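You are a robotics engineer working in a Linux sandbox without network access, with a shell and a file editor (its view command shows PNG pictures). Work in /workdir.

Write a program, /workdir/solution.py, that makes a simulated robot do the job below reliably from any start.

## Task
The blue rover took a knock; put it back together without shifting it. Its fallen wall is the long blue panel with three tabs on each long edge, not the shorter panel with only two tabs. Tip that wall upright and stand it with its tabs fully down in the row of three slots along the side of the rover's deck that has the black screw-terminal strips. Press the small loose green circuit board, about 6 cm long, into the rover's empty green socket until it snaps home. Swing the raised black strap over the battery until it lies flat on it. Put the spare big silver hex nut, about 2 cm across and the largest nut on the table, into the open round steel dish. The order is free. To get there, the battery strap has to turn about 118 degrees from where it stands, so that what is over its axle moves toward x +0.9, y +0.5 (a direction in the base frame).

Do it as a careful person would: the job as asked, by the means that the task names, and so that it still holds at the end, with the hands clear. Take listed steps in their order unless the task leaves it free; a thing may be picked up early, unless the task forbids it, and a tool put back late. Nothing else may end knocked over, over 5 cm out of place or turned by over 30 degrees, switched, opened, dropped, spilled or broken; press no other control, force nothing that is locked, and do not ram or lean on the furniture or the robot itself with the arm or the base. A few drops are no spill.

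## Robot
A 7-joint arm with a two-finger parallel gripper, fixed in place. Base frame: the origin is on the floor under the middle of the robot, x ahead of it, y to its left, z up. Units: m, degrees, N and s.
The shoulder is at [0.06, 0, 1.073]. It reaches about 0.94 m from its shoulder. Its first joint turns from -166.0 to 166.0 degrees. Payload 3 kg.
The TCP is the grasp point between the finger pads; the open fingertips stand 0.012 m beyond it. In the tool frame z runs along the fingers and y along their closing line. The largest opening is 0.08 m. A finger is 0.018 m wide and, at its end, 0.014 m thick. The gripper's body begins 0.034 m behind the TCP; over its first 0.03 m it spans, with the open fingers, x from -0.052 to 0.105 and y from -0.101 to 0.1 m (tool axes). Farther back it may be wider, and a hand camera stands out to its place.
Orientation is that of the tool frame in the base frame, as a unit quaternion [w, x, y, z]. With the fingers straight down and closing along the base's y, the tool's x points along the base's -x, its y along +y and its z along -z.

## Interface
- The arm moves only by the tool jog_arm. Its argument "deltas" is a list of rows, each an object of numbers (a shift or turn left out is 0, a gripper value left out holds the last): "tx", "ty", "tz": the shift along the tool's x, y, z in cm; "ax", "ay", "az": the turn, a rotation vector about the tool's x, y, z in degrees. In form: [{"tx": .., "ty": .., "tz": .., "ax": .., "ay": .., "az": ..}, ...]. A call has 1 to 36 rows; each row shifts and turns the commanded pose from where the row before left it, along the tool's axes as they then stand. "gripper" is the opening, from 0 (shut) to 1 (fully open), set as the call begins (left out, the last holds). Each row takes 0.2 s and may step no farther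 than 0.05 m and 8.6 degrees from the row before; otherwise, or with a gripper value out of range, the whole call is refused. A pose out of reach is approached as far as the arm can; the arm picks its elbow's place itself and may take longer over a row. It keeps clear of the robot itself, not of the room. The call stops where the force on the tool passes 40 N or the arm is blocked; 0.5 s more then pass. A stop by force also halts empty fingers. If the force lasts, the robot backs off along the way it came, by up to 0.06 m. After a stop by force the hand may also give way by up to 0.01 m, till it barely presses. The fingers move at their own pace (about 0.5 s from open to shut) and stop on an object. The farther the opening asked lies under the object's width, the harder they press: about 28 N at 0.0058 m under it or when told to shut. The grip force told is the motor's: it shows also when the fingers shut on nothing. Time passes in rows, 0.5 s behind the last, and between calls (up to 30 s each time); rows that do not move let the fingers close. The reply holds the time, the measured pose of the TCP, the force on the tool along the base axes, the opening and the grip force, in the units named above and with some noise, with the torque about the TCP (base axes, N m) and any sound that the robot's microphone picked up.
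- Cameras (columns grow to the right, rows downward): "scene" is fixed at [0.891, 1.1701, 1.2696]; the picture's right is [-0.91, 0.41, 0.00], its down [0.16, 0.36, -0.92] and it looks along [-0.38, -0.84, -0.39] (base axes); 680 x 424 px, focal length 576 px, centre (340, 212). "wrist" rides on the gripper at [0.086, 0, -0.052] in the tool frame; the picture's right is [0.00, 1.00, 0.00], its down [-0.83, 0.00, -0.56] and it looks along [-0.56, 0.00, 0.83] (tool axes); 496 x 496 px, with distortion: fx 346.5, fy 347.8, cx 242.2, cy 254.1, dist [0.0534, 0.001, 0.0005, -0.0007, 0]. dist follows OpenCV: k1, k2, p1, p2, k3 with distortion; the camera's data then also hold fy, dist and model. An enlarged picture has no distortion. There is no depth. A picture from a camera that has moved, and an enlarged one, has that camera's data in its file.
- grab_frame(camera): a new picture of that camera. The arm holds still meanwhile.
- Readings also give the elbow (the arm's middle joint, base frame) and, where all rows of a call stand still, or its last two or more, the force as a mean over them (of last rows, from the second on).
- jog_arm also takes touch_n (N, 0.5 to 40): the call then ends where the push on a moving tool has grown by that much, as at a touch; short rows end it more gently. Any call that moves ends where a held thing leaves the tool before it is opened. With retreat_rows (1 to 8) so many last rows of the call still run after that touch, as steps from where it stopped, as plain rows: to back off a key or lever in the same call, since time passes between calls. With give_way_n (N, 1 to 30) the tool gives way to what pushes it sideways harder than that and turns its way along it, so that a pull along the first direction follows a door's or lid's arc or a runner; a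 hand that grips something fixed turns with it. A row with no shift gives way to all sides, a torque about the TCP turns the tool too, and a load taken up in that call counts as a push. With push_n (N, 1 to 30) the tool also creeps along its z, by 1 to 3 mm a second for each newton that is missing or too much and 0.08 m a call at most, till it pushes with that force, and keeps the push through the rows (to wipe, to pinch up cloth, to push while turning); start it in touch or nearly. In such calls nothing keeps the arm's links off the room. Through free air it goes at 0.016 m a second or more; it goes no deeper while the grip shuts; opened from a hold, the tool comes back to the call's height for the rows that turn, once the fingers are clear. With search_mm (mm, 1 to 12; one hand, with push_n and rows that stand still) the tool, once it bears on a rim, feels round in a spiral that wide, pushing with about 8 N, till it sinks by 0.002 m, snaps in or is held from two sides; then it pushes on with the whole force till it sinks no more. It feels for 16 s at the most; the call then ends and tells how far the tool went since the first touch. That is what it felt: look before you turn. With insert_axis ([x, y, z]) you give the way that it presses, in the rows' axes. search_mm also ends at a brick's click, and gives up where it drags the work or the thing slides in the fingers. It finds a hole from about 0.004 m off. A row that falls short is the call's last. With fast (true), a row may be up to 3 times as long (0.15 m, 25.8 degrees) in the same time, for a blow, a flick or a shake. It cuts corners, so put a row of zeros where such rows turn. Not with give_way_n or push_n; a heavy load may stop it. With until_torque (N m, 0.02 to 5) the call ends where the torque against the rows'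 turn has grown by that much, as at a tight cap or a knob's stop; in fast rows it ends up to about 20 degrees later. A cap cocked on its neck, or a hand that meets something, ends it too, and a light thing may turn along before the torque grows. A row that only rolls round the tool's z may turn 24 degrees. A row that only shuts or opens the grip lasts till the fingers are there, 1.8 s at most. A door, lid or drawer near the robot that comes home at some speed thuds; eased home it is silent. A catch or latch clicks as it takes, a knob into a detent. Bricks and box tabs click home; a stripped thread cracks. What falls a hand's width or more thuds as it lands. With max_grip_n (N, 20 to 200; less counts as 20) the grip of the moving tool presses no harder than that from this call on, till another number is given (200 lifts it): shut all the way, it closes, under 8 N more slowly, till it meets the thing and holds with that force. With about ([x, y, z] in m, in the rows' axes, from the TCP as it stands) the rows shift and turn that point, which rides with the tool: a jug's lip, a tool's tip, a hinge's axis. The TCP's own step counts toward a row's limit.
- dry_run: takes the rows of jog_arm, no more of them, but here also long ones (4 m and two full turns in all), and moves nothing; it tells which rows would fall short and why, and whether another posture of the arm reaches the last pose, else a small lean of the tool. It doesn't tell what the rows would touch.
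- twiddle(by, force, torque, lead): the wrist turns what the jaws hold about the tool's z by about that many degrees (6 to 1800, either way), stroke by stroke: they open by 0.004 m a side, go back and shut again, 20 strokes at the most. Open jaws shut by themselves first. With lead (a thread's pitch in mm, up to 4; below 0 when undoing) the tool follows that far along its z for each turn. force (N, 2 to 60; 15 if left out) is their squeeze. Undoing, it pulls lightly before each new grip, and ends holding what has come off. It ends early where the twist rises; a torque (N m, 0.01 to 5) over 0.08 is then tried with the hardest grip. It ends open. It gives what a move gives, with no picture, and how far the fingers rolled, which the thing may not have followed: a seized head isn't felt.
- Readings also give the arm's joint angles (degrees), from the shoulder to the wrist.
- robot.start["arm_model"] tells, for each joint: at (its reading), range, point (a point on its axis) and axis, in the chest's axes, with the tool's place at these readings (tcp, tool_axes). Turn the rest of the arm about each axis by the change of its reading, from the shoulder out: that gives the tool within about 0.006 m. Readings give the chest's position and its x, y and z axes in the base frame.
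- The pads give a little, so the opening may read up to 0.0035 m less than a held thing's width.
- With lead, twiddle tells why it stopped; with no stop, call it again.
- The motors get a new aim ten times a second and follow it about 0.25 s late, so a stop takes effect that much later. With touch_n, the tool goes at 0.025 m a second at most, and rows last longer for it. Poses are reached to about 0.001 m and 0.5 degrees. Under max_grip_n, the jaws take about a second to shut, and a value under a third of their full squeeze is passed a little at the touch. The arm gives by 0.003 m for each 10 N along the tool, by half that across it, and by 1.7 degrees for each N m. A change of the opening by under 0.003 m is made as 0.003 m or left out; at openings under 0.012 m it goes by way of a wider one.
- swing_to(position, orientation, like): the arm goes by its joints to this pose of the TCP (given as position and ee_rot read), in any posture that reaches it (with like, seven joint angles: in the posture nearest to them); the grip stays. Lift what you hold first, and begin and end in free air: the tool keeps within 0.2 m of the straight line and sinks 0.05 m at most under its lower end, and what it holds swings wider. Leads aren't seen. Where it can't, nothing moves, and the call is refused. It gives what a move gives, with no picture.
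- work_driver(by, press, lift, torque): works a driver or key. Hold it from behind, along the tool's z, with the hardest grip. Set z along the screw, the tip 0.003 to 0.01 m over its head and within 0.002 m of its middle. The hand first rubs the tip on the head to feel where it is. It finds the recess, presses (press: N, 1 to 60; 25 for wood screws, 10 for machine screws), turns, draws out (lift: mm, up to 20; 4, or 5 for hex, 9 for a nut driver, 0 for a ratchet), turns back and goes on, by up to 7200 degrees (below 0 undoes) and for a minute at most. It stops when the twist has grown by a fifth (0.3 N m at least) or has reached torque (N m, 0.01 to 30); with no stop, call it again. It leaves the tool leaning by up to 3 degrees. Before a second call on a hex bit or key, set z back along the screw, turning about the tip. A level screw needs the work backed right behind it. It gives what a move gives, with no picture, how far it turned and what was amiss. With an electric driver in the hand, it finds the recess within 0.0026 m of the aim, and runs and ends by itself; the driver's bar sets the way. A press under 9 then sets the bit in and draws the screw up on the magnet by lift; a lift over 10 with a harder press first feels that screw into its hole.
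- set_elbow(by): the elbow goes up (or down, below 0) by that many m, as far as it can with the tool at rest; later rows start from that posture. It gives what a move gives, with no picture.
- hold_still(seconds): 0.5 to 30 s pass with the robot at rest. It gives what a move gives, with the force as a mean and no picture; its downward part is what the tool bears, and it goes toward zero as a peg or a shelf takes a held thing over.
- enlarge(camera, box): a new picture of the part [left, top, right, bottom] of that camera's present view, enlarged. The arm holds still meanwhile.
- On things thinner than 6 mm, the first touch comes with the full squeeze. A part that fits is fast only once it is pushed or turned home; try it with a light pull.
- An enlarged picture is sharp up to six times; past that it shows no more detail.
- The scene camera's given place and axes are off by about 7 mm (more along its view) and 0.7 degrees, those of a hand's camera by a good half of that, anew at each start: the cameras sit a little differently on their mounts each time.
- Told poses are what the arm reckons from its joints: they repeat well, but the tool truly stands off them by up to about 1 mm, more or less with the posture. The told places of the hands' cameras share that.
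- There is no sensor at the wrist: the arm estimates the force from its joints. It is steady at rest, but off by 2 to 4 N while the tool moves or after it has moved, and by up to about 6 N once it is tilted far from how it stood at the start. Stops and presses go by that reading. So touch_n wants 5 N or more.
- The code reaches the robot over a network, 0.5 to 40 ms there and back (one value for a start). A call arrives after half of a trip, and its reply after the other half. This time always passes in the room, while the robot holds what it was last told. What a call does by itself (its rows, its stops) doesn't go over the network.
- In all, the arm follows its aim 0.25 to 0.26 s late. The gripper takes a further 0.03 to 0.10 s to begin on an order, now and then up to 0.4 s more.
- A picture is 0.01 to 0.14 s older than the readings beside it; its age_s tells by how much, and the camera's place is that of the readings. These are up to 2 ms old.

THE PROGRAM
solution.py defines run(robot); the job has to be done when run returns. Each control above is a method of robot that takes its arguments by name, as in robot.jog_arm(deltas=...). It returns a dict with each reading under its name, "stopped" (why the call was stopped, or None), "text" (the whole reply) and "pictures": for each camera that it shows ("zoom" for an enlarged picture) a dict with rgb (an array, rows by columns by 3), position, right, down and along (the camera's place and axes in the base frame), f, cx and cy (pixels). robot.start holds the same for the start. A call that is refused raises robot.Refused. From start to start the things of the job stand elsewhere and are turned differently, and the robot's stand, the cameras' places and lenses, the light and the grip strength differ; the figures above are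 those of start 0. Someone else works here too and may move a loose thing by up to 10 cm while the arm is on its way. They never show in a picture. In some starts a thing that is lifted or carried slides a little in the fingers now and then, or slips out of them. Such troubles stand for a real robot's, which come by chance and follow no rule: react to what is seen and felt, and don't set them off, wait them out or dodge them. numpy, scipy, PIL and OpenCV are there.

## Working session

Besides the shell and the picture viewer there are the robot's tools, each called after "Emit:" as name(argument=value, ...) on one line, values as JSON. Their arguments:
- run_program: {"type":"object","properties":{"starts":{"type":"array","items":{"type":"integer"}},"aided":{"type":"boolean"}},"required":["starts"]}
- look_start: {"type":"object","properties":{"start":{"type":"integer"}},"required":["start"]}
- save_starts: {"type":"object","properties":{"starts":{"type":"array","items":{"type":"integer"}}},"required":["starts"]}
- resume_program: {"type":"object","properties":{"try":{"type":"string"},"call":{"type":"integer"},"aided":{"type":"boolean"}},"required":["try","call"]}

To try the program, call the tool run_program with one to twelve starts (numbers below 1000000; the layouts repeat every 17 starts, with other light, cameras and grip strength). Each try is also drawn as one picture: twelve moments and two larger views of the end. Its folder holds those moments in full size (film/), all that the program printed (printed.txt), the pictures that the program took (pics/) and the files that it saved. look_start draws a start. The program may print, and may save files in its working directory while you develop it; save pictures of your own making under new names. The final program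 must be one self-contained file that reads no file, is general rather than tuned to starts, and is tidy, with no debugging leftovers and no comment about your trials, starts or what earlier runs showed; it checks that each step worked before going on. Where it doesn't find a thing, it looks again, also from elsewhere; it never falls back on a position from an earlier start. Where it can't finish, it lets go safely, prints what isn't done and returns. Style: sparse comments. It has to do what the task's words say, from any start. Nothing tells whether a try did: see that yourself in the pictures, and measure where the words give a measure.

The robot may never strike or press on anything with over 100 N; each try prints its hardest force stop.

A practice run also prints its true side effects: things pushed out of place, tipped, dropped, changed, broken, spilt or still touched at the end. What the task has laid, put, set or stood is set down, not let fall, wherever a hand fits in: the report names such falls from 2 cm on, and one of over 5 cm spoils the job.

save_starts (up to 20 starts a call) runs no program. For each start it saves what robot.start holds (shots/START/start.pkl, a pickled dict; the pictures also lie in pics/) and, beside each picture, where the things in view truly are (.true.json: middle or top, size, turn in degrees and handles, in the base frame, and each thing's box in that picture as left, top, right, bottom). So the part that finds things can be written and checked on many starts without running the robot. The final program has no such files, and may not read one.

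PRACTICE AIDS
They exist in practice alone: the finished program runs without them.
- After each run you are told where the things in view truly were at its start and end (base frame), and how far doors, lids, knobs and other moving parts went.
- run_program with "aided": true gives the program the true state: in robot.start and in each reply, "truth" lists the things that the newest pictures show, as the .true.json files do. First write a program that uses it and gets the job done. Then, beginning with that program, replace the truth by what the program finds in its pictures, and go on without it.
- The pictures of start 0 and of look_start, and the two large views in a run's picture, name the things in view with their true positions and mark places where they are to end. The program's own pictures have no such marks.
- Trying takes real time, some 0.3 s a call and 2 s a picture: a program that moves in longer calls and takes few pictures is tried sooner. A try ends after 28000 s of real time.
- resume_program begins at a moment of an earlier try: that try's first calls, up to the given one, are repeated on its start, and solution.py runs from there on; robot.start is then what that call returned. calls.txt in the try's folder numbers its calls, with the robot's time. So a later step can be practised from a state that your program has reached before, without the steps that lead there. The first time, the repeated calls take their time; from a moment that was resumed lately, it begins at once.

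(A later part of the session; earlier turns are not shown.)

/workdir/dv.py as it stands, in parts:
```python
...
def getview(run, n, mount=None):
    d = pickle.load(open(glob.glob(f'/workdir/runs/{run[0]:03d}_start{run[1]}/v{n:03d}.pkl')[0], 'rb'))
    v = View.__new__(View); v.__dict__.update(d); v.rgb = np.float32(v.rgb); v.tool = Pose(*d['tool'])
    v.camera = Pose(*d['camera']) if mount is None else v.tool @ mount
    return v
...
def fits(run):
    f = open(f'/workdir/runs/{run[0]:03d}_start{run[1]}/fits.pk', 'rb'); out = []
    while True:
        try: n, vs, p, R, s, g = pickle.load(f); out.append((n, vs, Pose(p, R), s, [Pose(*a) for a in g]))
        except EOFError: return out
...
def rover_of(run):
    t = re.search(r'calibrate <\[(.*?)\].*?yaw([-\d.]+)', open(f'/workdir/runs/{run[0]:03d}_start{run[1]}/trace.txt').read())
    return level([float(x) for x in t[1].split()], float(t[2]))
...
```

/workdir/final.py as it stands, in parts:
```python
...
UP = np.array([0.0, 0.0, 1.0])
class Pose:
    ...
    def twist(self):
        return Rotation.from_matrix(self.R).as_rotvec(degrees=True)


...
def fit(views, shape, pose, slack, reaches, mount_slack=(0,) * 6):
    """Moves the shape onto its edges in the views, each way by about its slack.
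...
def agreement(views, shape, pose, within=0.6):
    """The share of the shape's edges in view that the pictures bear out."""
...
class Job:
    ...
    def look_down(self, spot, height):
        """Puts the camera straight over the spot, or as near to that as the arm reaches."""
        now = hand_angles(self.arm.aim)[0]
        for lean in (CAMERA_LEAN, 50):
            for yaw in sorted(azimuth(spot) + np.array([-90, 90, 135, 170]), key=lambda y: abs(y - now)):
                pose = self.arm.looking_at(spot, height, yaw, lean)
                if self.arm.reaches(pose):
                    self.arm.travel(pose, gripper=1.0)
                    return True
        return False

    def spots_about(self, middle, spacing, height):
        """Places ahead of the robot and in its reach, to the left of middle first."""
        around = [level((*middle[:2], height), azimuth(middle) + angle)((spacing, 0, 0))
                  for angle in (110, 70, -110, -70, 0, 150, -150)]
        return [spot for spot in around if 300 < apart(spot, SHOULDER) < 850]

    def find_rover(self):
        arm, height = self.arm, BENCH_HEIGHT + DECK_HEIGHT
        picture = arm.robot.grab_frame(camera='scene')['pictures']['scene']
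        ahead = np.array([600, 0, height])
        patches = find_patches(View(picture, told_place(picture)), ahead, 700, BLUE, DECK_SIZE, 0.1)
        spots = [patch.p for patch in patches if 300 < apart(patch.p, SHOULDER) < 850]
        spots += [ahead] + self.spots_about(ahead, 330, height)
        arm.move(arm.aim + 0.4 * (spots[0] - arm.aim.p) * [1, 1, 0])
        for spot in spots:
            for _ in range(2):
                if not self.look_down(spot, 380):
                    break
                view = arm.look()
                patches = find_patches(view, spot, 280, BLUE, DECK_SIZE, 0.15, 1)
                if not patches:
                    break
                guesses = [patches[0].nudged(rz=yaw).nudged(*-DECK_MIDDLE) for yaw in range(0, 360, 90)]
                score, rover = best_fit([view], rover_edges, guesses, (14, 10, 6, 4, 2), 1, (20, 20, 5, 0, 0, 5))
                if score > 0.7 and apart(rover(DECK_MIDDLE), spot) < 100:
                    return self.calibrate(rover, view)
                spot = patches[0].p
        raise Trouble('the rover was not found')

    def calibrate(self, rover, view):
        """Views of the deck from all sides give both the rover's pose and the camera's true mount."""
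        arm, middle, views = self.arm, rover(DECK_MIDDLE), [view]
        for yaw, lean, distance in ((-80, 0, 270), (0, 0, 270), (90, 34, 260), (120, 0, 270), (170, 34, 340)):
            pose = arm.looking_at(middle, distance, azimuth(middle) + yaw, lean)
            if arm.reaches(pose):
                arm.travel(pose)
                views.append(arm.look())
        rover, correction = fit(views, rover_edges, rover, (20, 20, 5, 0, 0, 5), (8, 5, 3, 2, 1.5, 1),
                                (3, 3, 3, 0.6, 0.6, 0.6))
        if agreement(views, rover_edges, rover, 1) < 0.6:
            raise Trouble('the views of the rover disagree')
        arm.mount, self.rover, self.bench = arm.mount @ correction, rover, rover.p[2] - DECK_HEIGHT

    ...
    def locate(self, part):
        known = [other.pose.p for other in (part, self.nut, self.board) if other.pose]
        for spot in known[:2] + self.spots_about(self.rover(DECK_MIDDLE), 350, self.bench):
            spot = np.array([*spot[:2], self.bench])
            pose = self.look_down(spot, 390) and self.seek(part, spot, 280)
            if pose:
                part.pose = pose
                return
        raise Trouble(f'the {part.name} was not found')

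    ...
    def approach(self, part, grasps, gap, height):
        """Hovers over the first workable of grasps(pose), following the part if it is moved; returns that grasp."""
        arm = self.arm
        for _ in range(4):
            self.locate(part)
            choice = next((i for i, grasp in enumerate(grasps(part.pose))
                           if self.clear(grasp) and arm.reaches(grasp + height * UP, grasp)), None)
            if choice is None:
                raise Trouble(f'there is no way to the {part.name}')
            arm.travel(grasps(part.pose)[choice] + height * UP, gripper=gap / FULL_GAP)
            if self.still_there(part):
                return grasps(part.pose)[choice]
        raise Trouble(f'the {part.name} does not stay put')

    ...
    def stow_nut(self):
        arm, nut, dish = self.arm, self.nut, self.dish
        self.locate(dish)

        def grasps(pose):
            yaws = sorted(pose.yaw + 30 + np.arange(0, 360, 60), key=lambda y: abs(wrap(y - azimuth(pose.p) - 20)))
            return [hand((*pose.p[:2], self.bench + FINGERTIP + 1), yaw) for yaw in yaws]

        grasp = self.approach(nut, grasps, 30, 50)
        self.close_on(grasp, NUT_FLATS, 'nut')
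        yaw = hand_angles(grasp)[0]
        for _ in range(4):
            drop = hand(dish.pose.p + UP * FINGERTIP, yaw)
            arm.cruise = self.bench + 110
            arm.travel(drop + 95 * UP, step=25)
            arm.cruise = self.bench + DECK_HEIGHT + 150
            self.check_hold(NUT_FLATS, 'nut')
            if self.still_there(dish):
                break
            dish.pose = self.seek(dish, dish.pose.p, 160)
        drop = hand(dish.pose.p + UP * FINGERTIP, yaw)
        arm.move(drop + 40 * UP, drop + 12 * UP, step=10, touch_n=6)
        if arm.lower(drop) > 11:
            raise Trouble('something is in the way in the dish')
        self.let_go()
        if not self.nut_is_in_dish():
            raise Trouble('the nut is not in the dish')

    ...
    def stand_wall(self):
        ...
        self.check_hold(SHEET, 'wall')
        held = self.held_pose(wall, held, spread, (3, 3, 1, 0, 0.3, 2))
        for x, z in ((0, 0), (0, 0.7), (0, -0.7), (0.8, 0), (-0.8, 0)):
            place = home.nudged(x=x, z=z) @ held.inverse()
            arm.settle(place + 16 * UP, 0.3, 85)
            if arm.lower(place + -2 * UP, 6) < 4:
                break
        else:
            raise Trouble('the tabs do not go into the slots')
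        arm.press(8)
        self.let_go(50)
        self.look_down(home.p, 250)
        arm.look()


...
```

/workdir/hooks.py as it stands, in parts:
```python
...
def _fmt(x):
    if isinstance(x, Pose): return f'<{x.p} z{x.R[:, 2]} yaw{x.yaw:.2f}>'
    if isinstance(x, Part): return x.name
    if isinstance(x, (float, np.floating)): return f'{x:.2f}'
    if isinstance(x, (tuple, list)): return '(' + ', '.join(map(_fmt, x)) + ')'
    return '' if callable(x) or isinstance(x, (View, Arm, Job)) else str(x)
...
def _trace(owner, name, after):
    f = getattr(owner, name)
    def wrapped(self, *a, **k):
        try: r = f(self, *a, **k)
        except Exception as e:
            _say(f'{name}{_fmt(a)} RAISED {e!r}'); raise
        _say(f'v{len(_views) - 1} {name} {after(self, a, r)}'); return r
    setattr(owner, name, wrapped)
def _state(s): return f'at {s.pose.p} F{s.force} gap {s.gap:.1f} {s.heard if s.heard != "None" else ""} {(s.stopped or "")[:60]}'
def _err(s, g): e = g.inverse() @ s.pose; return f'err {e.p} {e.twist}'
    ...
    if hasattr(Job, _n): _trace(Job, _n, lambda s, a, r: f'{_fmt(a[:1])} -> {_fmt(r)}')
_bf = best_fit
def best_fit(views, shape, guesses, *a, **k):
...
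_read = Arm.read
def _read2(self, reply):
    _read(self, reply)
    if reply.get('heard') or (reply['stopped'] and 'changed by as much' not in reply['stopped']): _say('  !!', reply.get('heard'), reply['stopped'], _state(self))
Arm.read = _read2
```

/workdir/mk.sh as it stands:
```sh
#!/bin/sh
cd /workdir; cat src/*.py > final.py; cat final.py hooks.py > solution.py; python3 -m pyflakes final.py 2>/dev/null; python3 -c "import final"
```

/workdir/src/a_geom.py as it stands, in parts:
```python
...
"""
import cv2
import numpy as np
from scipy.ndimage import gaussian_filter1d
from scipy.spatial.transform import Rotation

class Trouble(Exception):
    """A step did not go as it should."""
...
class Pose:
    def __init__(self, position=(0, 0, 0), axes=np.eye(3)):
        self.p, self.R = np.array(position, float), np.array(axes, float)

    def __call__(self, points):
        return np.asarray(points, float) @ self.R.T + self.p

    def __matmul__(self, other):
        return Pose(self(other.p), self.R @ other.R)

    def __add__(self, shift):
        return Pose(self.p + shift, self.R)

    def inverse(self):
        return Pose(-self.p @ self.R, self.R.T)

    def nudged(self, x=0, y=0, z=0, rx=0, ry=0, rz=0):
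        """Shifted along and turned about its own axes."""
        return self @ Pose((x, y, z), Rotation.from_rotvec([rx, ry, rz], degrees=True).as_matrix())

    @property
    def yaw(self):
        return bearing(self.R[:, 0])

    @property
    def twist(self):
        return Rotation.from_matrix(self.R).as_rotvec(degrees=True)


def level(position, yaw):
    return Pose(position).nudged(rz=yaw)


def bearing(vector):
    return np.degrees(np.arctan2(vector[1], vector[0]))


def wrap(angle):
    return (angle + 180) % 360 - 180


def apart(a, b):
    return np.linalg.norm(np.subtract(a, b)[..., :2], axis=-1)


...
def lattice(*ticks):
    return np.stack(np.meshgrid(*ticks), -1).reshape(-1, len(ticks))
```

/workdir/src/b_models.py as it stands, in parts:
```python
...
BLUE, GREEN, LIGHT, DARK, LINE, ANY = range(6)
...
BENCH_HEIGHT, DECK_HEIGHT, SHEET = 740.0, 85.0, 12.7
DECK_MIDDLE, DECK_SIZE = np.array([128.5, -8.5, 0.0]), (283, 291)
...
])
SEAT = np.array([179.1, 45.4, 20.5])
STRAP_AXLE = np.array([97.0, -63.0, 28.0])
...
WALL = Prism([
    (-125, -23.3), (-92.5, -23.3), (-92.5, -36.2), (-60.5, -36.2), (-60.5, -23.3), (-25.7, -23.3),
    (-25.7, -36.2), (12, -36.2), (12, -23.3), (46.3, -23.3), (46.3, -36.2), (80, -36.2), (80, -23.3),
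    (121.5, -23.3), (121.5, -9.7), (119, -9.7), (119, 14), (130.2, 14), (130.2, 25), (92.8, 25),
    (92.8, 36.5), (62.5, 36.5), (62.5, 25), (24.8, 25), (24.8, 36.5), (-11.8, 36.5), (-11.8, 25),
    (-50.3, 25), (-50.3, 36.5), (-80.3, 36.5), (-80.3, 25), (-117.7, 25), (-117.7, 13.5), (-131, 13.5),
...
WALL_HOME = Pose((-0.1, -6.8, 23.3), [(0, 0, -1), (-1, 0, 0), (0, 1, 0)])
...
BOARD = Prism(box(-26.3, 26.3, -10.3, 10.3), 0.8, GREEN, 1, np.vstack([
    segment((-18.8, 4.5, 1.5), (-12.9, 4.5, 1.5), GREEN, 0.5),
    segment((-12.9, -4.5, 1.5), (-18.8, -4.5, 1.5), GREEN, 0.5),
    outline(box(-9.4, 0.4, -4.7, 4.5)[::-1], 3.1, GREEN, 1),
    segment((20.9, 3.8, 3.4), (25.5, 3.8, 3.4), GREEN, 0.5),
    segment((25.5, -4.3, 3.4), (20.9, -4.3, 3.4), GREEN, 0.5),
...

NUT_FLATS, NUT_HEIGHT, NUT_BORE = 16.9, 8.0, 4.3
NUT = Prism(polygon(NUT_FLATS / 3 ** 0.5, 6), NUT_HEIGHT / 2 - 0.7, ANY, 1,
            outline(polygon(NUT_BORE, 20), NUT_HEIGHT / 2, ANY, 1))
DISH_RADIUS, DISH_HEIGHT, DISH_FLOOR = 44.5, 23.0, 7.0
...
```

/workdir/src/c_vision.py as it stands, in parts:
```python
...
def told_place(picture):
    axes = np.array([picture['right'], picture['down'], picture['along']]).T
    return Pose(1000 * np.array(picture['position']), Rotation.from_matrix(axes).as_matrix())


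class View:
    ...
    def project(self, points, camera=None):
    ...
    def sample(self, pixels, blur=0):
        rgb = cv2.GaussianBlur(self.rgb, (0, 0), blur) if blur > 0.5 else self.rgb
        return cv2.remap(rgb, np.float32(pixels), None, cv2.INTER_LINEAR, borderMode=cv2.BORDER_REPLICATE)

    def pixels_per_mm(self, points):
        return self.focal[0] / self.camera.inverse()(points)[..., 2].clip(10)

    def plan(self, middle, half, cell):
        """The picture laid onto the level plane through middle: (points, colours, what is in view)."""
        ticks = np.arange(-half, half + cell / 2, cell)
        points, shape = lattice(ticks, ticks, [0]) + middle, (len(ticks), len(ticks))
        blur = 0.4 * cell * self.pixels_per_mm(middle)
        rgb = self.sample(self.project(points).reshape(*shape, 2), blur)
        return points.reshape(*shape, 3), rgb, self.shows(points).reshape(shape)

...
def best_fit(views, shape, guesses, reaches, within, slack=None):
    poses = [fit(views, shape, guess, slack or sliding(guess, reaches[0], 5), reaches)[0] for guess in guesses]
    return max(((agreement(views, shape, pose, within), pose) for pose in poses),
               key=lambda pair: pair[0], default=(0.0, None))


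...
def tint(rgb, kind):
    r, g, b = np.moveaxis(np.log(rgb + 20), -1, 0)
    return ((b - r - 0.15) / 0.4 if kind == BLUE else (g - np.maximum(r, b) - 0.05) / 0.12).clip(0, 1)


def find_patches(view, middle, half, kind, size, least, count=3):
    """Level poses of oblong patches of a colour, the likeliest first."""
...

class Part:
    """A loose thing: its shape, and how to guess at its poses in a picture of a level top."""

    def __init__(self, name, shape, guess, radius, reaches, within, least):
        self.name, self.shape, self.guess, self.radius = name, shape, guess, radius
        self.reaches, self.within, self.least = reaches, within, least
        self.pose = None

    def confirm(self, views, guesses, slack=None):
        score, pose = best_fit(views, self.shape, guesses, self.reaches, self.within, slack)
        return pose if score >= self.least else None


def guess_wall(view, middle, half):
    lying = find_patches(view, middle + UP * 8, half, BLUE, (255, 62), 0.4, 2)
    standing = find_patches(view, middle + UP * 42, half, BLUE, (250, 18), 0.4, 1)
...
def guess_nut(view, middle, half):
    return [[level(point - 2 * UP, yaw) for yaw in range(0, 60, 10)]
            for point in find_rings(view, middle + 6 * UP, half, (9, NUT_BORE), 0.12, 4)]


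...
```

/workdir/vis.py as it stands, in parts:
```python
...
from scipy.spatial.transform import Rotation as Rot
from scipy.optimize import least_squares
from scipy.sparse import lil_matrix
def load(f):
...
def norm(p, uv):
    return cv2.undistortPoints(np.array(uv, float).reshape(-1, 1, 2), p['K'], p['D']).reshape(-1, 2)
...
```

```bash
cd /workdir && cat > t3.py <<'E'
from dv import *
import copy
runs=[(14,0)]+[(15,s) for s in range(1,9)]
for run in runs:
    g=[f for f in fits(run) if f[0]=='rover'][0][2]
    out=[]
    for mode in ('old','wide','z'):
        V=[getview(run,n) for n in range(6)]; r=g
        if mode=='z': r=g+UP*(825-g.p[2])
        reaches=(8,5,3,2,1.5,1) if mode=='old' else (16,12,9,7,5,3,2,1.5,1)
        r,m=fit(V,rover_edges,r,(20,20,5,0,0,5),reaches,(3,3,3,.6,.6,.6))
        out.append(f'{agreement(V,rover_edges,r,1):.2f} {r.p.round(1)} {m.p.round(1)} {m.twist.round(1)}')
    print(run,g.p.round(1),*out,sep=' | ')
E
python3 t3.py
```

```text
(14, 0) | [505.6 284.  824.7] | 0.89 [508.3 281.8 825. ] [ 1.4  1.2 -0.4] [-0.2 -0.  -0.4] | 0.89 [508.3 281.8 825. ] [ 1.4  1.2 -0.4] [-0.2 -0.  -0.4] | 0.89 [508.3 281.8 825. ] [ 1.4  1.2 -0.4] [-0.2 -0.  -0.4]
(15, 1) | [503.3 280.3 834. ] | 0.91 [508.2 283.  824.8] [3.7 1.5 9.1] [0.  0.2 0.4] | 0.91 [508.2 283.  824.8] [3.7 1.5 9.1] [0.  0.2 0.4] | 0.91 [508.2 283.  824.8] [3.7 1.5 9.1] [0.  0.2 0.4]
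(15, 2) | [439.5 281.  828.4] | 0.89 [437.  281.9 825.4] [-2.5 -0.4  2.9] [0.2 0.1 0.2] | 0.89 [437.  281.9 825.4] [-2.5 -0.4  2.9] [0.2 0.1 0.2] | 0.89 [437.  281.9 825.4] [-2.5 -0.4  2.9] [0.2 0.1 0.2]
(15, 3) | [506.9 212.7 820.1] | 0.89 [507.9 211.3 824.3] [-0.4  0.5 -4.1] [-0.2  0.1  0. ] | 0.89 [507.9 211.3 824.3] [-0.4  0.5 -4.1] [-0.2  0.1  0. ] | 0.89 [507.9 211.3 824.3] [-0.4  0.5 -4.1] [-0.2  0.1  0. ]
(15, 4) | [504.5 203.9 834.4] | 0.57 [506.6 208.  832.3] [2.2 1.3 1.8] [0.4 0.2 0.4] | 0.88 [507.6 210.8 824.3] [ 4.4 -1.2  9.8] [0.4 0.2 0.4] | 0.88 [507.6 210.8 824.3] [ 4.4 -1.2  9.8] [0.4 0.2 0.4]
(15, 5) | [471.9 247.1 820. ] | 0.87 [472.6 248.  824.6] [ 1.6  1.  -5. ] [ 0.1 -0.1  0.3] | 0.87 [472.6 248.  824.6] [ 1.6  1.  -5. ] [ 0.1 -0.1  0.3] | 0.87 [472.6 248.  824.6] [ 1.6  1.  -5. ] [ 0.1 -0.1  0.3]
(15, 6) | [506.  209.3 824. ] | 0.88 [508.8 210.  825.5] [ 0.3 -0.9 -1.7] [ 0.   0.3 -0.8] | 0.88 [508.8 210.  825.5] [ 0.3 -0.9 -1.7] [ 0.   0.3 -0.8] | 0.88 [508.8 210.  825.5] [ 0.3 -0.9 -1.7] [ 0.   0.3 -0.8]
(15, 7) | [433.1 208.9 821.9] | 0.88 [438.1 210.5 824.2] [ 4.7  0.  -2.3] [ 0.   0.  -0.6] | 0.88 [438.1 210.5 824.2] [ 4.7  0.  -2.3] [ 0.   0.  -0.6] | 0.88 [438.1 210.5 824.2] [ 4.7  0.  -2.3] [ 0.   0.  -0.6]
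(15, 8) | [431.9 212.3 823.6] | 0.89 [437.2 211.8 825.2] [ 4.5  2.7 -1.8] [-0.1 -0.  -0.1] | 0.89 [437.2 211.8 825.2] [ 4.5  2.7 -1.8] [-0.1 -0.  -0.1] | 0.89 [437.2 211.8 825.2] [ 4.5  2.7 -1.8] [-0.1 -0.  -0.1]
```

```bash
cd /workdir && mkdir -p old && cp -r src old/src_v1 && python3 - <<'E'
def sub(f,a,b):
    s=open(f).read(); assert a in s,(f,a); open(f,'w').write(s.replace(a,b))
sub('src/a_geom.py',"from scipy.spatial","from scipy.optimize import least_squares\nfrom scipy.spatial")
sub('src/a_geom.py',"""    @property
    def twist(self):""","""    @property
    def tilt(self):
        return np.degrees(np.arccos(min(1, abs(self.R[2, 2]))))

    @property
    def twist(self):""")
sub('src/b_models.py',"NUT_FLATS, NUT_HEIGHT","SHIELD, SHIELD_WIDTH = np.array([-4.5, 0.0, 0.8]), 9.4\n\nNUT_FLATS, NUT_HEIGHT")
sub('src/c_vision.py',"""    def plan(self,""","""    def cast(self, pixels, plane):
        \"\"\"Where the pixels of an enlarged picture meet the plane, in its axes.\"\"\"
        eye = plane.inverse() @ self.camera
        rays = np.c_[(pixels - self.centre) / self.focal, np.ones(len(pixels))] @ eye.R.T
        return eye.p - rays * eye.p[2] / rays[:, 2:]

    def plan(self,""")
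sub('src/c_vision.py',"""class Part:""",'''def features(view):
    grey = cv2.cvtColor(np.uint8(255 * (view.rgb / 255) ** 0.6), cv2.COLOR_RGB2GRAY)
    spots, keys = cv2.SIFT_create(contrastThreshold=0.02).detectAndCompute(grey, None)
    if len(spots) < 2:
        return np.zeros((0, 2)), np.zeros((0, 128), np.float32)
    return cv2.KeyPoint_convert(spots) - 0.25, keys


class Print:
    """The markings of a flat face, learnt from one picture so that it can be found among clutter."""

    def __init__(self, view, pose, height, half_size):
        pixels, keys = features(view)
        points = view.cast(pixels, pose.nudged(z=height)) + height * UP
        inside = (abs(points[:, :2]) < half_size).all(1)
        self.points, self.keys = points[inside], keys[inside]

    def pairs(self, view):
        pixels, keys = features(view)
        matches = [pair[0] for pair in cv2.BFMatcher().knnMatch(self.keys, keys, k=2)
                   if pair and pair[0].distance < 0.8 * pair[1].distance]
        points, pixels = self.points[[m.queryIdx for m in matches]], pixels[[m.trainIdx for m in matches]]
        if len(matches) >= 10:
            mapping, good = cv2.estimateAffine2D(np.float32(points[:, :2]), pixels, ransacReprojThreshold=7)
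            if good.sum() >= 10 and np.linalg.det(mapping[:, :2]) < -3:
                return view, points[good[:, 0] > 0], pixels[good[:, 0] > 0]
        return None

    def find(self, views, height):
        """The face's pose, if it shows in the views; it lies roughly level at about that height."""
        found = [pairs for pairs in map(self.pairs, views) if pairs]
        if not found:
            return None
        view, points, pixels = found[0]
        seen = view.cast(pixels, Pose(height * UP))
        turn = ((seen - seen.mean(0))[:, :2] @ [1, 1j] * ((points - points.mean(0))[:, :2] @ [1, -1j])).sum()
        start = level(seen.mean(0) + height * UP, np.angle(turn, deg=True)).nudged(*-points.mean(0))

        def errors(x):
            return np.concatenate([(view.project(start.nudged(*x)(points)) - pixels).ravel()
                                   for view, points, pixels in found] + [x[3:5] / 10])

        return start.nudged(*least_squares(errors, np.zeros(6), loss='soft_l1').x)


class Part:''')
sub('src/c_vision.py',"        self.pose = None\n","        self.pose = self.view = None\n")
E
cat > src/d_arm.py <<'E'
# ---------------------------------------------------------------- the arm

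SHOULDER = np.array([60.0, 0.0, 1073.0])
FINGERTIP, FULL_GAP, CAMERA_LEAN = 12.4, 80.0, 34.2
CRUISE = BENCH_HEIGHT + DECK_HEIGHT + 150
HAND_POINTS = np.vstack([lattice((-34, 0, 34), np.linspace(-101, 101, 9), (-34, -65, -100)),
                         lattice((-52, 52, 80, 105), (-22, 22), (-34, -70))])


def hand(position, yaw, lean=0.0):
    """Fingers down and the camera looking toward yaw; lean tips the camera toward straight down."""
    return level(position, yaw).nudged(ry=180 + lean)


def azimuth(position):
    return bearing(position - SHOULDER)


def hand_angles(pose):
    """Yaw and lean, the yaw counted within the range of the last joint."""
    middle = azimuth(pose.p) + 46
    return np.array([middle + wrap(bearing(pose.R[:, 1]) - 90 - middle),
                     np.degrees(np.arctan2(pose.R[2, 0], -pose.R[2, 2]))])


def rows_through(start, way, step, turn):
    rows = []
    for goal in way:
        change = start.inverse() @ goal
        count = int(max(np.linalg.norm(change.p) / step, np.linalg.norm(change.twist) / turn)) + 1
        spin = change.twist / count
        for i in range(count):
            shift = change.p @ Pose().nudged(0, 0, 0, *spin * i).R / count / 10
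            rows.append(dict(zip(('tx', 'ty', 'tz', 'ax', 'ay', 'az'), map(float, (*shift, *spin)))))
        start = goal
    return rows


def route(start, goal, height):
    """Up to that height, across, and down to the goal."""
    first, last = (pose + UP * max(0, height - pose.p[2]) for pose in (start, goal))
    angles, change = hand_angles(first), hand_angles(last) - hand_angles(first)
    if apart(first.p, last.p) < 3 and abs(change).max() < 8:
        return [goal]
    stops = np.linspace(0, 1, 3 + int(abs(change[0]) // 45))[1:-1]
    return [first, *(hand(first.p + t * (last.p - first.p), *angles + t * change) for t in stops), last, goal]


class Arm:
    def __init__(self, robot):
        self.robot, self.lens, self.sounds = robot, robot.start['pictures']['wrist'], ''
        self.read(robot.start)
        self.aim = self.pose
        self.mount = self.pose.inverse() @ told_place(self.lens)

    def read(self, reply):
        w, x, y, z = reply['ee_rot']
        self.pose = Pose(1000 * np.array(reply['position']), Rotation.from_quat([x, y, z, w]).as_matrix())
        self.gap, self.stopped, self.rested = 1000 * reply['width'], reply['stopped'], False
        self.sounds += str(reply.get('heard') or '')

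    def rest(self):
        if not self.rested:
            self.read(self.robot.hold_still(seconds=0.5))
            self.rested = True

    def jog(self, way, step, turn=7, **options):
        rows = rows_through(self.aim, way, step, turn)
        for i in range(0, len(rows), 36):
            self.read(self.robot.jog_arm(deltas=rows[i:i + 36], **options))
            if self.stopped:
                break
        astray = self.stopped or np.linalg.norm(self.pose.p - way[-1].p) > 1.2
        self.aim = self.pose if astray else way[-1]

    def move(self, *way, step=40, **options):
        self.jog(way, step, **options)
        if self.stopped or np.linalg.norm(self.pose.p - way[-1].p) > 20:
            raise Trouble(f'a move ended early ({self.stopped})')

    def travel(self, goal, height=CRUISE, **options):
        self.move(*route(self.aim, goal, height), **options)

    def reaches(self, goal, *onward):
        rows = rows_through(self.aim, route(self.aim, goal, CRUISE) + list(onward), 2000, 90)
        return 'would fall short: row' not in self.robot.dry_run(deltas=rows)['text']

    def settle(self, goal, within=0.3, lever=40):
        """Closes in on the goal till points up to lever along the tool's x are within that of their places."""
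        probes = np.array([(lever, 0, lever / 2), (-lever, 0, lever / 2)])
        self.move(goal, step=10)
        for _ in range(6):
            self.rest()
            if apart(self.pose(probes), goal(probes)).max() < within and abs(self.pose.p - goal.p)[2] < 0.7:
                break
            self.aim = self.pose
            self.move(goal.nudged(rz=1) + 2 * UP, goal)

    def feel_to(self, goal, beyond=0, short=3, down=-UP):
        """Creeps to the goal, or that far beyond it, till it touches; false if it is stopped too far short."""
        for force in (5, 7, 9):
            near = goal + -12 * down
            way = [near] if (near.p - self.aim.p) @ down > 3 else []
            self.jog(way, 5, touch_n=force + 1) if way else None
            if not (way and self.stopped):
                self.jog([goal + beyond * down], 1.2, touch_n=force)
            if (goal.p - self.pose.p) @ down < short:
                return True
            if 'left the tool' in str(self.stopped):
                break
        return False

    def press(self, force):
        self.read(self.robot.jog_arm(deltas=[{}] * 5, push_n=force))
        # The command stays sunk by as much as the arm gives.
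        self.aim = self.pose + UP * -0.3 * force

    def rub(self, x, y, force):
        """Slides by that much along the tool's x and y while it pushes along its z."""
        self.read(self.robot.jog_arm(deltas=[{'tx': x / 20, 'ty': y / 20}] * 2, push_n=force))
        self.aim = self.pose + UP * -0.3 * force

    def grip(self, gap):
        self.read(self.robot.jog_arm(deltas=[{}], gripper=gap / FULL_GAP))

    def looking_at(self, target, distance, yaw, lean=CAMERA_LEAN):
        tool = hand((0, 0, 0), yaw, lean)
        return tool + (target - (tool @ self.mount)([0, 0, distance]))

    def look(self, target=None, radius=0):
        """A picture from the wrist, enlarged to that radius about the target if one is given."""
        self.rest()
        camera = self.pose @ self.mount
        whole = View(self.lens, camera)
        half = np.inf if target is None else max(42, radius * whole.pixels_per_mm(target))
        if half > 220:
            return View(self.robot.grab_frame(camera='wrist')['pictures']['wrist'], camera, self.gap)
        middle = whole.project([target])[0].clip(half, whole.size - half)
        corners = [int(c) for c in (*middle - half, *middle + half)]
        return View(self.robot.enlarge(camera='wrist', box=corners)['pictures']['zoom'], camera, self.gap)


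E
cat > t2.py <<'E'
from dv import *
F=fits((14,0)); pose=[f for f in F if f[1]==[19]][0][2]
P=Print(getview((14,0),19),pose,1.2,(25,9.5))
seat=rover_of((14,0)).nudged(-0.46,0.31)@level(SEAT,-90)
for run,ns in (((20,0),(2,)),((20,0),(2,0)),((20,0),(2,1)),((20,0),(2,0,1)),((21,0),(6,4)),((21,0),(6,4,5)),((21,0),(9,7)),((21,0),(9,7,8)),((14,0),(17,)),((14,0),(20,))):
    V=[getview(run,n) for n in ns]; p=P.find(V,830)
    e=p and seat.inverse()@p
    print(run,ns,[q and len(q[1]) for q in map(P.pairs,V)],e and (e.p,e.twist))
E
python3 t2.py
```

```text
(20, 0) (2,) [90] (array([ 6.1 , -0.33,  1.03]), array([-0.52,  0.45,  0.05]))
(20, 0) (2, 0) [90, 54] (array([ 6.06, -0.36,  1.51]), array([-0.73,  0.17,  0.05]))
(20, 0) (2, 1) [90, 38] (array([ 6.16, -0.33,  1.48]), array([-0.7 , -0.28,  0.1 ]))
(20, 0) (2, 0, 1) [90, 54, 38] (array([ 6.15, -0.35,  1.45]), array([-0.73, -0.17,  0.1 ]))
(21, 0) (6, 4) [94, 44] (array([0.39, 0.6 , 2.63]), array([-1.03,  0.37,  3.5 ]))
(21, 0) (6, 4, 5) [94, 44, 40] (array([0.43, 0.63, 2.82]), array([-1.59,  0.04,  3.53]))
(21, 0) (9, 7) [97, 45] (array([0.25, 0.78, 1.53]), array([-0.84, -0.13,  3.4 ]))
(21, 0) (9, 7, 8) [97, 45, 42] (array([0.3 , 0.81, 1.68]), array([-1.24, -0.24,  3.4 ]))
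(14, 0) (17,) [None] None
(14, 0) (20,) [50] (array([-212.46,  -99.76, -105.28]), array([-0.64, -0.63, 14.93]))
```

```bash
cd /workdir && python3 - <<'E'
def sub(f,a,b):
    s=open(f).read(); assert a in s,(f,a); open(f,'w').write(s.replace(a,b))
s=open('src/d_arm.py').read()
a=s.index("        for force in (5, 7, 9):"); b=s.index("    def press(")
s=s[:a]+'''        for force in (5, 7, 9):
            self.jog([goal + beyond * down], 1.4, touch_n=force)
            if 'left the tool' in str(self.stopped):
                raise Trouble('the load slipped out of the fingers')
            if (goal.p - self.pose.p) @ down < short:
                return True
        return False

'''+s[b:]
open('src/d_arm.py','w').write(s)
sub('src/b_models.py',"SEAT = np.array([179.1, 45.4, 20.5])","SEAT = Pose((179.1, 45.4, 23.7)).nudged(rz=-90)")
E
cat > src/e_job.py <<'E'
# ---------------------------------------------------------------- the job

TRIES = 8
SPIRAL = np.array([(0.14 * angle * np.cos(angle), 0.14 * angle * np.sin(angle)) for angle in 3.5 * np.arange(40) ** 0.5])


class Job:
    def __init__(self, robot):
        self.arm, self.rover, self.bench = Arm(robot), None, BENCH_HEIGHT
        self.wall = Part('wall', WALL, guess_wall, 150, (12, 8, 4, 2, 1), 0.8, 0.7)
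        self.board = Part('board', BOARD, guess_board, 38, (4, 2.5, 1.5, 0.7), 0.35, 0.6)
        self.nut = Part('nut', NUT, guess_nut, 20, (2.5, 1.5, 1, 0.6), 0.4, 0.75)
        self.dish = Part('dish', dish_edges, guess_dish, 60, (4, 3, 2, 1), 1.2, 0.5)
        self.origin = self.board_print = None
        self.strap_pressed = self.board_snapped = self.board_pressed = self.wall_pressed = False
        self.misses = 0

    def see_to(self, is_done, step):
        """Repeats the step till it is seen to be done; returns what is amiss if it never is."""
        amiss = 'it did not hold'
        for self.misses in range(TRIES + 1):
            try:
                if is_done():
                    return None
                if self.misses < TRIES:
                    step()
            except (Trouble, self.arm.robot.Refused) as trouble:
                amiss = str(trouble)
                self.recover()
        return amiss

    def recover(self):
        """Puts back what is still in the fingers and lifts the hand clear."""
        arm = self.arm
        with suppress(Trouble, arm.robot.Refused):
            if self.origin and arm.gap > 4:
                arm.travel(self.origin + 10 * UP, self.rover.p[2] + 75, step=15)
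                arm.feel_to(self.origin, 6)
        with suppress(Trouble, arm.robot.Refused):
            self.let_go()

    # ---- finding things

    def look_down(self, spot, height, lean=CAMERA_LEAN):
        """Puts the camera straight over the spot, or as near to that as the arm reaches."""
        now = hand_angles(self.arm.aim)[0]
        for lean in (lean, 50):
            for yaw in sorted(azimuth(spot) + np.array([-90, 90, 135, 170]), key=lambda y: abs(y - now)):
                pose = self.arm.looking_at(spot, height, yaw, lean)
                if self.arm.reaches(pose):
                    self.arm.travel(pose, gripper=1.0)
                    return True
        return False

    def spots_about(self, middle, spacing, height):
        """Places ahead of the robot and in its reach, to the left of middle first."""
        around = [level((*middle[:2], height), azimuth(middle) + angle)((spacing, 0, 0))
                  for angle in (110, 70, -110, -70, 0, 150, -150)]
        return [spot for spot in around if 300 < apart(spot, SHOULDER) < 850]

    def find_rover(self):
        arm, height = self.arm, BENCH_HEIGHT + DECK_HEIGHT
        picture = arm.robot.grab_frame(camera='scene')['pictures']['scene']
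        ahead = np.array([600, 0, height])
        patches = find_patches(View(picture, told_place(picture)), ahead, 700, BLUE, DECK_SIZE, 0.1)
        spots = [patch.p for patch in patches if 300 < apart(patch.p, SHOULDER) < 850]
        spots += [ahead] + self.spots_about(ahead, 330, height)
        arm.move(arm.aim + 0.4 * (spots[0] - arm.aim.p) * [1, 1, 0])
        for spot in spots:
            for _ in range(2):
                if not self.look_down(spot, 380):
                    break
                view = arm.look()
                patches = find_patches(view, spot, 280, BLUE, DECK_SIZE, 0.15, 1)
                if not patches:
                    break
                guesses = [patches[0].nudged(rz=yaw).nudged(*-DECK_MIDDLE) for yaw in range(0, 360, 90)]
                score, rover = best_fit([view], rover_edges, guesses, (14, 10, 6, 4, 2, 1), 1, (20, 20, 8, 0, 0, 5))
                if score > 0.7 and apart(rover(DECK_MIDDLE), spot) < 100:
                    return self.calibrate(rover, view)
                spot = patches[0].p
        raise Trouble('the rover was not found')

    def calibrate(self, rover, view):
        """Views of the deck from all sides give both the rover's pose and the camera's true mount."""
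        arm, middle, views = self.arm, rover(DECK_MIDDLE), [view]
        for yaw, lean, distance in ((-80, 0, 270), (0, 0, 270), (90, 34, 260), (120, 0, 270), (170, 34, 340)):
            pose = arm.looking_at(middle, distance, azimuth(middle) + yaw, lean)
            if arm.reaches(pose):
                arm.travel(pose)
                views.append(arm.look())
        rover, correction = fit(views, rover_edges, rover, (20, 20, 8, 0, 0, 5),
                                (24, 18, 14, 11, 8, 6, 4, 3, 2, 1.5, 1), (4, 4, 8, 0.6, 0.6, 0.6))
        if agreement(views, rover_edges, rover, 1) < 0.7:
            raise Trouble('the views of the rover disagree')
        arm.mount, self.rover, self.bench = arm.mount @ correction, rover, rover.p[2] - DECK_HEIGHT

    def measure_rover(self, over, *targets):
        """The rover as it shows from the posture of work, in which the arm's own errors cancel."""
        arm = self.arm
        poses = (hand(self.rover(over), self.rover.yaw + yaw) for yaw in (-90, 90))
        pose = next(filter(arm.reaches, poses), None)
        if pose is None:
            raise Trouble('the rover is out of reach')
        arm.travel(pose, gripper=1.0)
        views = [arm.look()] + [arm.look(self.rover(target), 50) for target in targets]
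        score, rover = best_fit(views, rover_edges, [self.rover], (5, 3, 2, 1, 0.7), 0.6, (3, 3, 1, 0, 0, 0.5))
        if score < 0.6:
            self.find_rover()
            raise Trouble('the rover was not where it had been')
        return rover

    def seek(self, part, spot, half):
        """Looks for the part on the bench about the spot, from where the camera is."""
        for guesses in part.guess(self.arm.look(), np.array([*spot[:2], self.bench]), half):
            if self.off_deck(guesses[0].p) > 0 and part.confirm([self.arm.look(guesses[0].p, part.radius)], guesses):
                return True
        return False

    def locate(self, part):
        known = [other.pose.p for other in (part, self.dish, self.nut) if other.pose]
        for spot in known[:2] + self.spots_about(self.rover(DECK_MIDDLE), 350, self.bench):
            spot = np.array([*spot[:2], self.bench])
            if self.look_down(spot, 390) and self.seek(part, spot, 280):
                return
        raise Trouble(f'the {part.name} was not found')

    def check_place(self, part):
        if not part.confirm([self.arm.look(part.pose.p, part.radius)], [part.pose]):
            raise Trouble(f'the {part.name} has left its place')

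    def off_deck(self, points):
        return (abs(self.rover.inverse()(points) - DECK_MIDDLE)[..., :2] - np.divide(DECK_SIZE, 2)).max(-1)

    # ---- handling things

    def clear(self, tool):
        """Whether the hand's body keeps off the bench, the rover and the dish."""
        points = tool(HAND_POINTS)
        floor = np.where(self.off_deck(points) < 28, DECK_HEIGHT + 40, 3)
        if self.dish.pose:
            floor = np.maximum(floor, (apart(points, self.dish.pose.p) < DISH_RADIUS + 20) * (DISH_HEIGHT + 5))
        return (points[:, 2] > self.bench + floor).all()

    def approach(self, part, grasps, gap, height):
        """Hovers over a workable grasp, another one after each miss; returns it in the part's axes."""
        arm = self.arm
        workable = [grasp for grasp in grasps if self.clear(grasp) and arm.reaches(grasp + height * UP, grasp)]
        if not workable:
            raise Trouble(f'there is no way to the {part.name}')
        grasp = workable[part.blocked % len(workable)]
        arm.travel(grasp + height * UP, gripper=gap / FULL_GAP)
        return part.pose.inverse() @ grasp

    def take(self, part, grasp, width, beyond=0, down=-UP):
        """Shuts the fingers on the part; returns its pose in the tool's axes."""
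        arm = self.arm
        if not arm.feel_to(grasp, beyond, down=down):
            part.blocked += 1
            raise Trouble(f'something is in the way at the {part.name}')
        arm.grip(0)
        part.width = width
        self.check_hold(part)
        self.origin, held = arm.pose, arm.pose.inverse() @ part.pose
        return held + (0, (grasp.inverse() @ part.pose).p[1] - held.p[1], 0)

    def check_hold(self, part):
        if not -3.5 < self.arm.gap - part.width < 2.5:
            raise Trouble(f'the {part.name} is not in the fingers')

    def carry(self, part, held, *way):
        try:
            self.arm.move(*way, step=14)
            self.check_hold(part)
        finally:
            part.pose = self.arm.pose @ held

    def let_go(self, rise=40):
        self.origin = None
        self.arm.grip(min(self.arm.gap + 7, FULL_GAP))
        self.arm.move(self.arm.aim + rise * UP, step=10)

    # ---- the strap

    def strap_is_flat(self):
        if not (self.strap_pressed and self.look_down(self.rover(STRAP_AXLE + (25, 0, 0)), 230)):
            return False
        view = self.arm.look()
        green = [tint(view.sample(view.project(self.rover(STRAP_AXLE + lattice(range(12, 44, 3), ys, [3])))[None]),
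                      GREEN).mean() for ys in (range(-6, 7, 3), range(-45, -25, 3))]
        return green[0] < 0.3 * green[1]

    def shut_strap(self):
        arm = self.arm
        for yaw in (0, 180):
            way = [hand(self.rover(STRAP_AXLE + (x, 0, z + FINGERTIP)), self.rover.yaw + yaw)
                   for x, z in ((-50, 90), (-48, 34), (5, 34), (25, 28), (30, 12), (30, 3))]
            if arm.reaches(*way):
                break
        arm.travel(way[0], gripper=0.0)
        arm.move(way[1], step=10, touch_n=12)
        arm.move(*way[2:5], step=5, touch_n=12)
        if not arm.feel_to(way[5], 5):
            raise Trouble('the strap does not go down')
        arm.press(8)
        self.strap_pressed = True
        arm.move(way[5] + 70 * UP, step=15)

    # ---- the nut

    def nut_is_in_dish(self):
        self.locate(self.dish)
        floor = self.dish.pose.p + DISH_FLOOR * UP
        view = self.arm.look(floor, 40)
        return any(apart(guesses[0].p, floor) < 32 and self.nut.confirm([view], guesses)
                   for guesses in guess_nut(view, floor, 35))

    def stow_nut(self):
        arm, nut, dish = self.arm, self.nut, self.dish
        self.locate(nut)
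        yaws = sorted(nut.pose.yaw + np.arange(30, 360, 60), key=lambda y: abs(wrap(y - azimuth(nut.pose.p) - 20)))
        grasp = self.approach(nut, [hand((*nut.pose.p[:2], self.bench + FINGERTIP + 0.7), y) for y in yaws], 28, 45)
        self.check_place(nut)
        held = self.take(nut, nut.pose @ grasp, NUT_FLATS)
        drop = hand(dish.pose.p + UP * (DISH_FLOOR + FINGERTIP), hand_angles(arm.aim)[0])
        self.carry(nut, held, *route(arm.aim, drop + 30 * UP, drop.p[2] + 30))
        self.check_place(dish)
        if not arm.feel_to(drop + (dish.pose.p - drop.p) * [1, 1, 0], 4, 4):
            raise Trouble('something is in the way in the dish')
        self.let_go()

    # ---- the board

    def trace_board(self):
        """Finds the board by its print near where it was last; false if it does not show there."""
        arm, board = self.arm, self.board
        height = self.rover(SEAT.p)[2] if self.off_deck(board.pose.p) < 20 else self.bench
        spot = np.array([*board.pose.p[:2], height])
        self.look_down(spot, 330 if height == self.bench else 230)
        for shift in sorted(lattice((-60, 0, 60), (-60, 0, 60), [0]), key=np.linalg.norm):
            pose = self.board_print.find([arm.look(spot + shift, 50)], height)
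            if pose:
                views = [arm.look(pose.p, 40)]
                self.look_down(pose.p, 330 if height == self.bench else 230, 10)
                board.pose = self.board_print.find(views + [arm.look(pose.p, 40)], pose.p[2]) or pose
                return True
        return False

    def board_is_on(self, seat):
        off = seat.inverse() @ self.board.pose
        return np.linalg.norm(off.p[:2]) < 2.3 and off.tilt < 8 and abs(off.R[0, 1]) < 0.1

    def lay_board(self, seat, on_bench):
        arm, board = self.arm, self.board
        if on_bench:
            grasps = [hand((*board.pose.p[:2], self.bench + FINGERTIP), board.pose.yaw + turn) for turn in (0, 180)]
            grasp = self.approach(board, grasps, 31, 45)
            self.check_place(board)
            held = self.take(board, board.pose @ grasp, 20.6, 4)
        else:
            grasps = [board.pose @ hand(SHIELD + FINGERTIP * UP, turn) for turn in (0, 180, 90, -90)]
            grasp = board.pose @ self.approach(board, sorted(grasps, key=lambda g: abs(g.R[2, 1]) // 0.1), 16, 30)
            arm.settle(grasp.nudged(z=-10), 0.5, 0)
            held = self.take(board, grasp, SHIELD_WIDTH, 3, grasp.R[:, 2])
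        place = seat @ held.inverse()
        place = hand(place.p, hand_angles(place)[0])
        height = place.p[2] + (22 if apart(arm.pose.p, place.p) > 20 else 4)
        self.carry(board, held, *route(arm.aim + 4 * UP, place + 6 * UP, height))
        arm.settle(place + 6 * UP, 0.35, 25)
        self.check_hold(board)
        arm.feel_to(place, 3)
        self.let_go(25)

    def seat_board(self):
        arm, board = self.arm, self.board
        arm.sounds = ''
        seat = self.measure_rover(SEAT.p + 65 * UP, SEAT.p) @ SEAT
        thumb = hand(seat.p + UP * (FINGERTIP + 2.5), hand_angles(arm.aim)[0])
        on_bench = not (self.board_print and self.trace_board()) or board.pose.p[2] < self.bench + 4
        if on_bench:
            self.locate(board)
            self.board_print = self.board_print or Print(board.view, board.pose, 1.2, (25, 9.5))
        if self.board_pressed or not self.board_is_on(seat):
            self.board_pressed = False
            self.lay_board(seat, on_bench)
            if not (self.trace_board() and self.board_is_on(seat)):
                raise Trouble('the board lies beside its seat')
        arm.travel(thumb + 20 * UP, gripper=0.0)
        arm.settle(thumb + 6 * UP, 0.5, 0)
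        self.board_pressed = arm.feel_to(thumb, 4)
        for force in (10, 14, 18, 22, 26, 30):
            if self.board_pressed and 'snap' not in arm.sounds:
                arm.press(force)
        self.board_snapped = 'snap' in arm.sounds
        arm.move(thumb + 50 * UP, step=10)

    # ---- the wall

    def tip_wall(self):
        arm, wall = self.arm, self.wall
        grasp = hand(wall.pose((6.5, 33.4, 0)), bearing(wall.pose.R[:, 1]), 35).nudged(z=-FINGERTIP)
        grasp = self.approach(wall, [grasp.nudged(z=-25)], 56, 30).nudged(z=25)
        self.check_place(wall)
        grasp = wall.pose @ grasp
        arm.move(grasp.nudged(z=-25), step=5, touch_n=8)
        held = self.take(wall, grasp, 36.6, down=grasp.R[:, 2])
        self.origin = None
        hinge = level(wall.pose((0, -36.2, 0)) - UP * SHEET / 2, bearing(wall.pose.R[:, 1]) - 90)
        swings = [hinge.nudged(rx=angle) @ hinge.inverse() for angle in range(0, 91, 6)]
        upright = swings[-1] @ wall.pose
        self.carry(wall, held, *[swing @ grasp + 3 * UP for swing in swings])
        arm.feel_to(swings[-1] @ grasp, 5)
        wall.pose = upright
        arm.grip(58)
        arm.move(arm.aim.nudged(z=-20) + 30 * UP, arm.aim.nudged(z=-20) + 80 * UP, step=15)

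    def wall_in_hand(self, expected):
        guesses = [self.arm.pose @ expected.nudged(x, y) for x in (0, -3, 3) for y in (0, -3)]
        score, pose = best_fit([self.arm.look()], WALL, guesses, (2.5, 1.5, 1, 0.6, 0.4), 0.3, (3, 1, 1, 0, 0.3, 1))
        if score < 0.8:
            raise Trouble('the wall sits badly in the fingers')
        return self.arm.pose.inverse() @ pose

    def stand_wall(self):
        arm, wall = self.arm, self.wall
        rover = self.measure_rover((0, 15, 75), (0, 55, 0), (0, -25, 0))
        home = rover @ WALL_HOME
        self.locate(wall)
        if wall.pose.tilt < 45:
            self.tip_wall()
        grasp = self.approach(wall, [hand(wall.pose((0, 31.5, 0)), wall.pose.yaw + turn) for turn in (0, 180)], 40, 40)
        self.check_place(wall)
        held = self.take(wall, wall.pose @ grasp, SHEET)
        self.carry(wall, held, arm.aim + 15 * UP)
        held = self.wall_in_hand(held)
        place = home @ held.inverse()
        place, over = hand(place.p, hand_angles(place)[0]), (SHEET + 5) * UP
        entry = place + rover.R[:, 1] * max(200, (arm.pose.p - place.p) @ rover.R[:, 1]) + over
        self.carry(wall, held, *route(arm.aim, entry, entry.p[2]), place + over)
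        arm.settle(place + (SHEET + 3) * UP, 0.3, 85)
        self.check_hold(wall)
        arm.feel_to(place + SHEET * UP, 4)
        for step in np.diff(SPIRAL, axis=0):
            if arm.pose.p[2] < place.p[2] + SHEET - 2.5:
                break
            arm.rub(*step, 5)
        arm.aim = arm.pose
        if not arm.feel_to(place + (arm.pose.p - place.p) * [1, 1, 0], 3, 2):
            raise Trouble('the tabs do not go into the slots')
        arm.press(8)
        self.let_go(50)
        self.wall_pressed = True

    def wall_is_home(self):
        if not self.wall_pressed:
            return False
        arm = self.arm
        home = self.rover @ WALL_HOME
        views = []
        for yaw, lean in ((180, 0), (0, 0)):
            arm.travel(arm.looking_at(home.p, 270, self.rover.yaw + yaw, lean), gripper=1.0)
            views.append(arm.look())
        best_fit(views, WALL, [home], (4, 2, 1), 0.8, (2, 3, 1, 1, 0.5, 2))
        return True


def run(robot):
    job = Job(robot)
    amiss = job.see_to(lambda: job.rover, job.find_rover)
    if amiss:
        print('Nothing is done:', amiss)
        return
    steps = {'the strap is not shut': (job.strap_is_flat, job.shut_strap),
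             'the nut is not in the dish': (job.nut_is_in_dish, job.stow_nut),
             'the board is not in its socket': (lambda: job.board_snapped, job.seat_board),
             'the wall is not in its slots': (job.wall_is_home, job.stand_wall)}
    for name, step in steps.items():
        amiss = job.see_to(*step)
        if amiss:
            print(f'Not done, {name}: {amiss}')


E
python3 - <<'E'
def sub(f,a,b):
    s=open(f).read(); assert a in s,(f,a); open(f,'w').write(s.replace(a,b))
sub('src/a_geom.py','import cv2\n','from contextlib import suppress\n\nimport cv2\n')
sub('src/c_vision.py',"        self.pose = self.view = None\n","        self.pose = self.view = self.width = None\n        self.blocked = 0\n")
sub('src/c_vision.py',"""    def confirm(self, views, guesses, slack=None):
        score, pose = best_fit(views, self.shape, guesses, self.reaches, self.within, slack)
        return pose if score >= self.least else None
""","""    def confirm(self, views, guesses, slack=None):
        \"\"\"Takes on the pose that fits best, if it fits well.\"\"\"
        score, pose = best_fit(views, self.shape, guesses, self.reaches, self.within, slack)
        if score >= self.least:
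            self.pose, self.view = pose, views[0]
        return score >= self.least
""")
sub('src/e_job.py',"        for self.misses in range(TRIES + 1):","        for attempt in range(TRIES + 1):")
sub('src/e_job.py',"self.misses < TRIES","attempt < TRIES")
sub('src/e_job.py',"        self.misses = 0\n","")
s=open('hooks.py').read()
a=s.index("def _state(s)"); b=s.index("_bf = best_fit")
s=s[:a]+'''def _state(s): return f'at {s.pose.p} F{s.force} gap {s.gap:.1f} {(s.stopped or "")[11:45]}'
def _err(s, g): e = g.inverse() @ s.pose; return f'err {e.p} {e.twist}'
_trace(Arm, 'feel_to', lambda s, a, r: f'{r} ' + _err(s, a[0]) + ' ' + _state(s))
_trace(Arm, 'settle', lambda s, a, r: _err(s, a[0]))
_trace(Arm, 'press', lambda s, a, r: f'{a} ' + _state(s))
_trace(Arm, 'rub', lambda s, a, r: _state(s))
_trace(Arm, 'grip', lambda s, a, r: f'{_fmt(a)} ' + _state(s))
_trace(Job, 'calibrate', lambda s, a, r: f'{_fmt(s.rover)} mount {s.arm.mount.p}')
_trace(Job, 'locate', lambda s, a, r: f'{a[0].name} {_fmt(a[0].pose)} rel {s.rover.inverse()(a[0].pose.p)}')
_trace(Job, 'measure_rover', lambda s, a, r: _fmt(s.rover.inverse() @ r))
_trace(Job, 'trace_board', lambda s, a, r: f'{r} ' + _fmt((s.rover @ SEAT).inverse() @ s.board.pose))
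for _n in ('strap_is_flat', 'nut_is_in_dish', 'wall_in_hand', 'take', 'shut_strap', 'stow_nut', 'seat_board', 'tip_wall', 'stand_wall', 'wall_is_home', 'shift_wall', 'find_rover', 'board_is_on'):
    if hasattr(Job, _n): _trace(Job, _n, lambda s, a, r: f'{_fmt(a[:1])} -> {_fmt(r)}')
_recover = Job.recover
def _recover2(self):
    import sys
    print('T:', str(sys.exc_info()[1])[:70], (self.rover or Pose()).inverse()(self.arm.pose.p).round()); _recover(self)
Job.recover = _recover2
'''+s[b:]
s=s.replace("    _read(self, reply)\n","    _read(self, reply); self.force = np.array(reply['ft_force'])\n")
open('hooks.py','w').write(s)
E
./mk.sh
```

```text
(no output)
```

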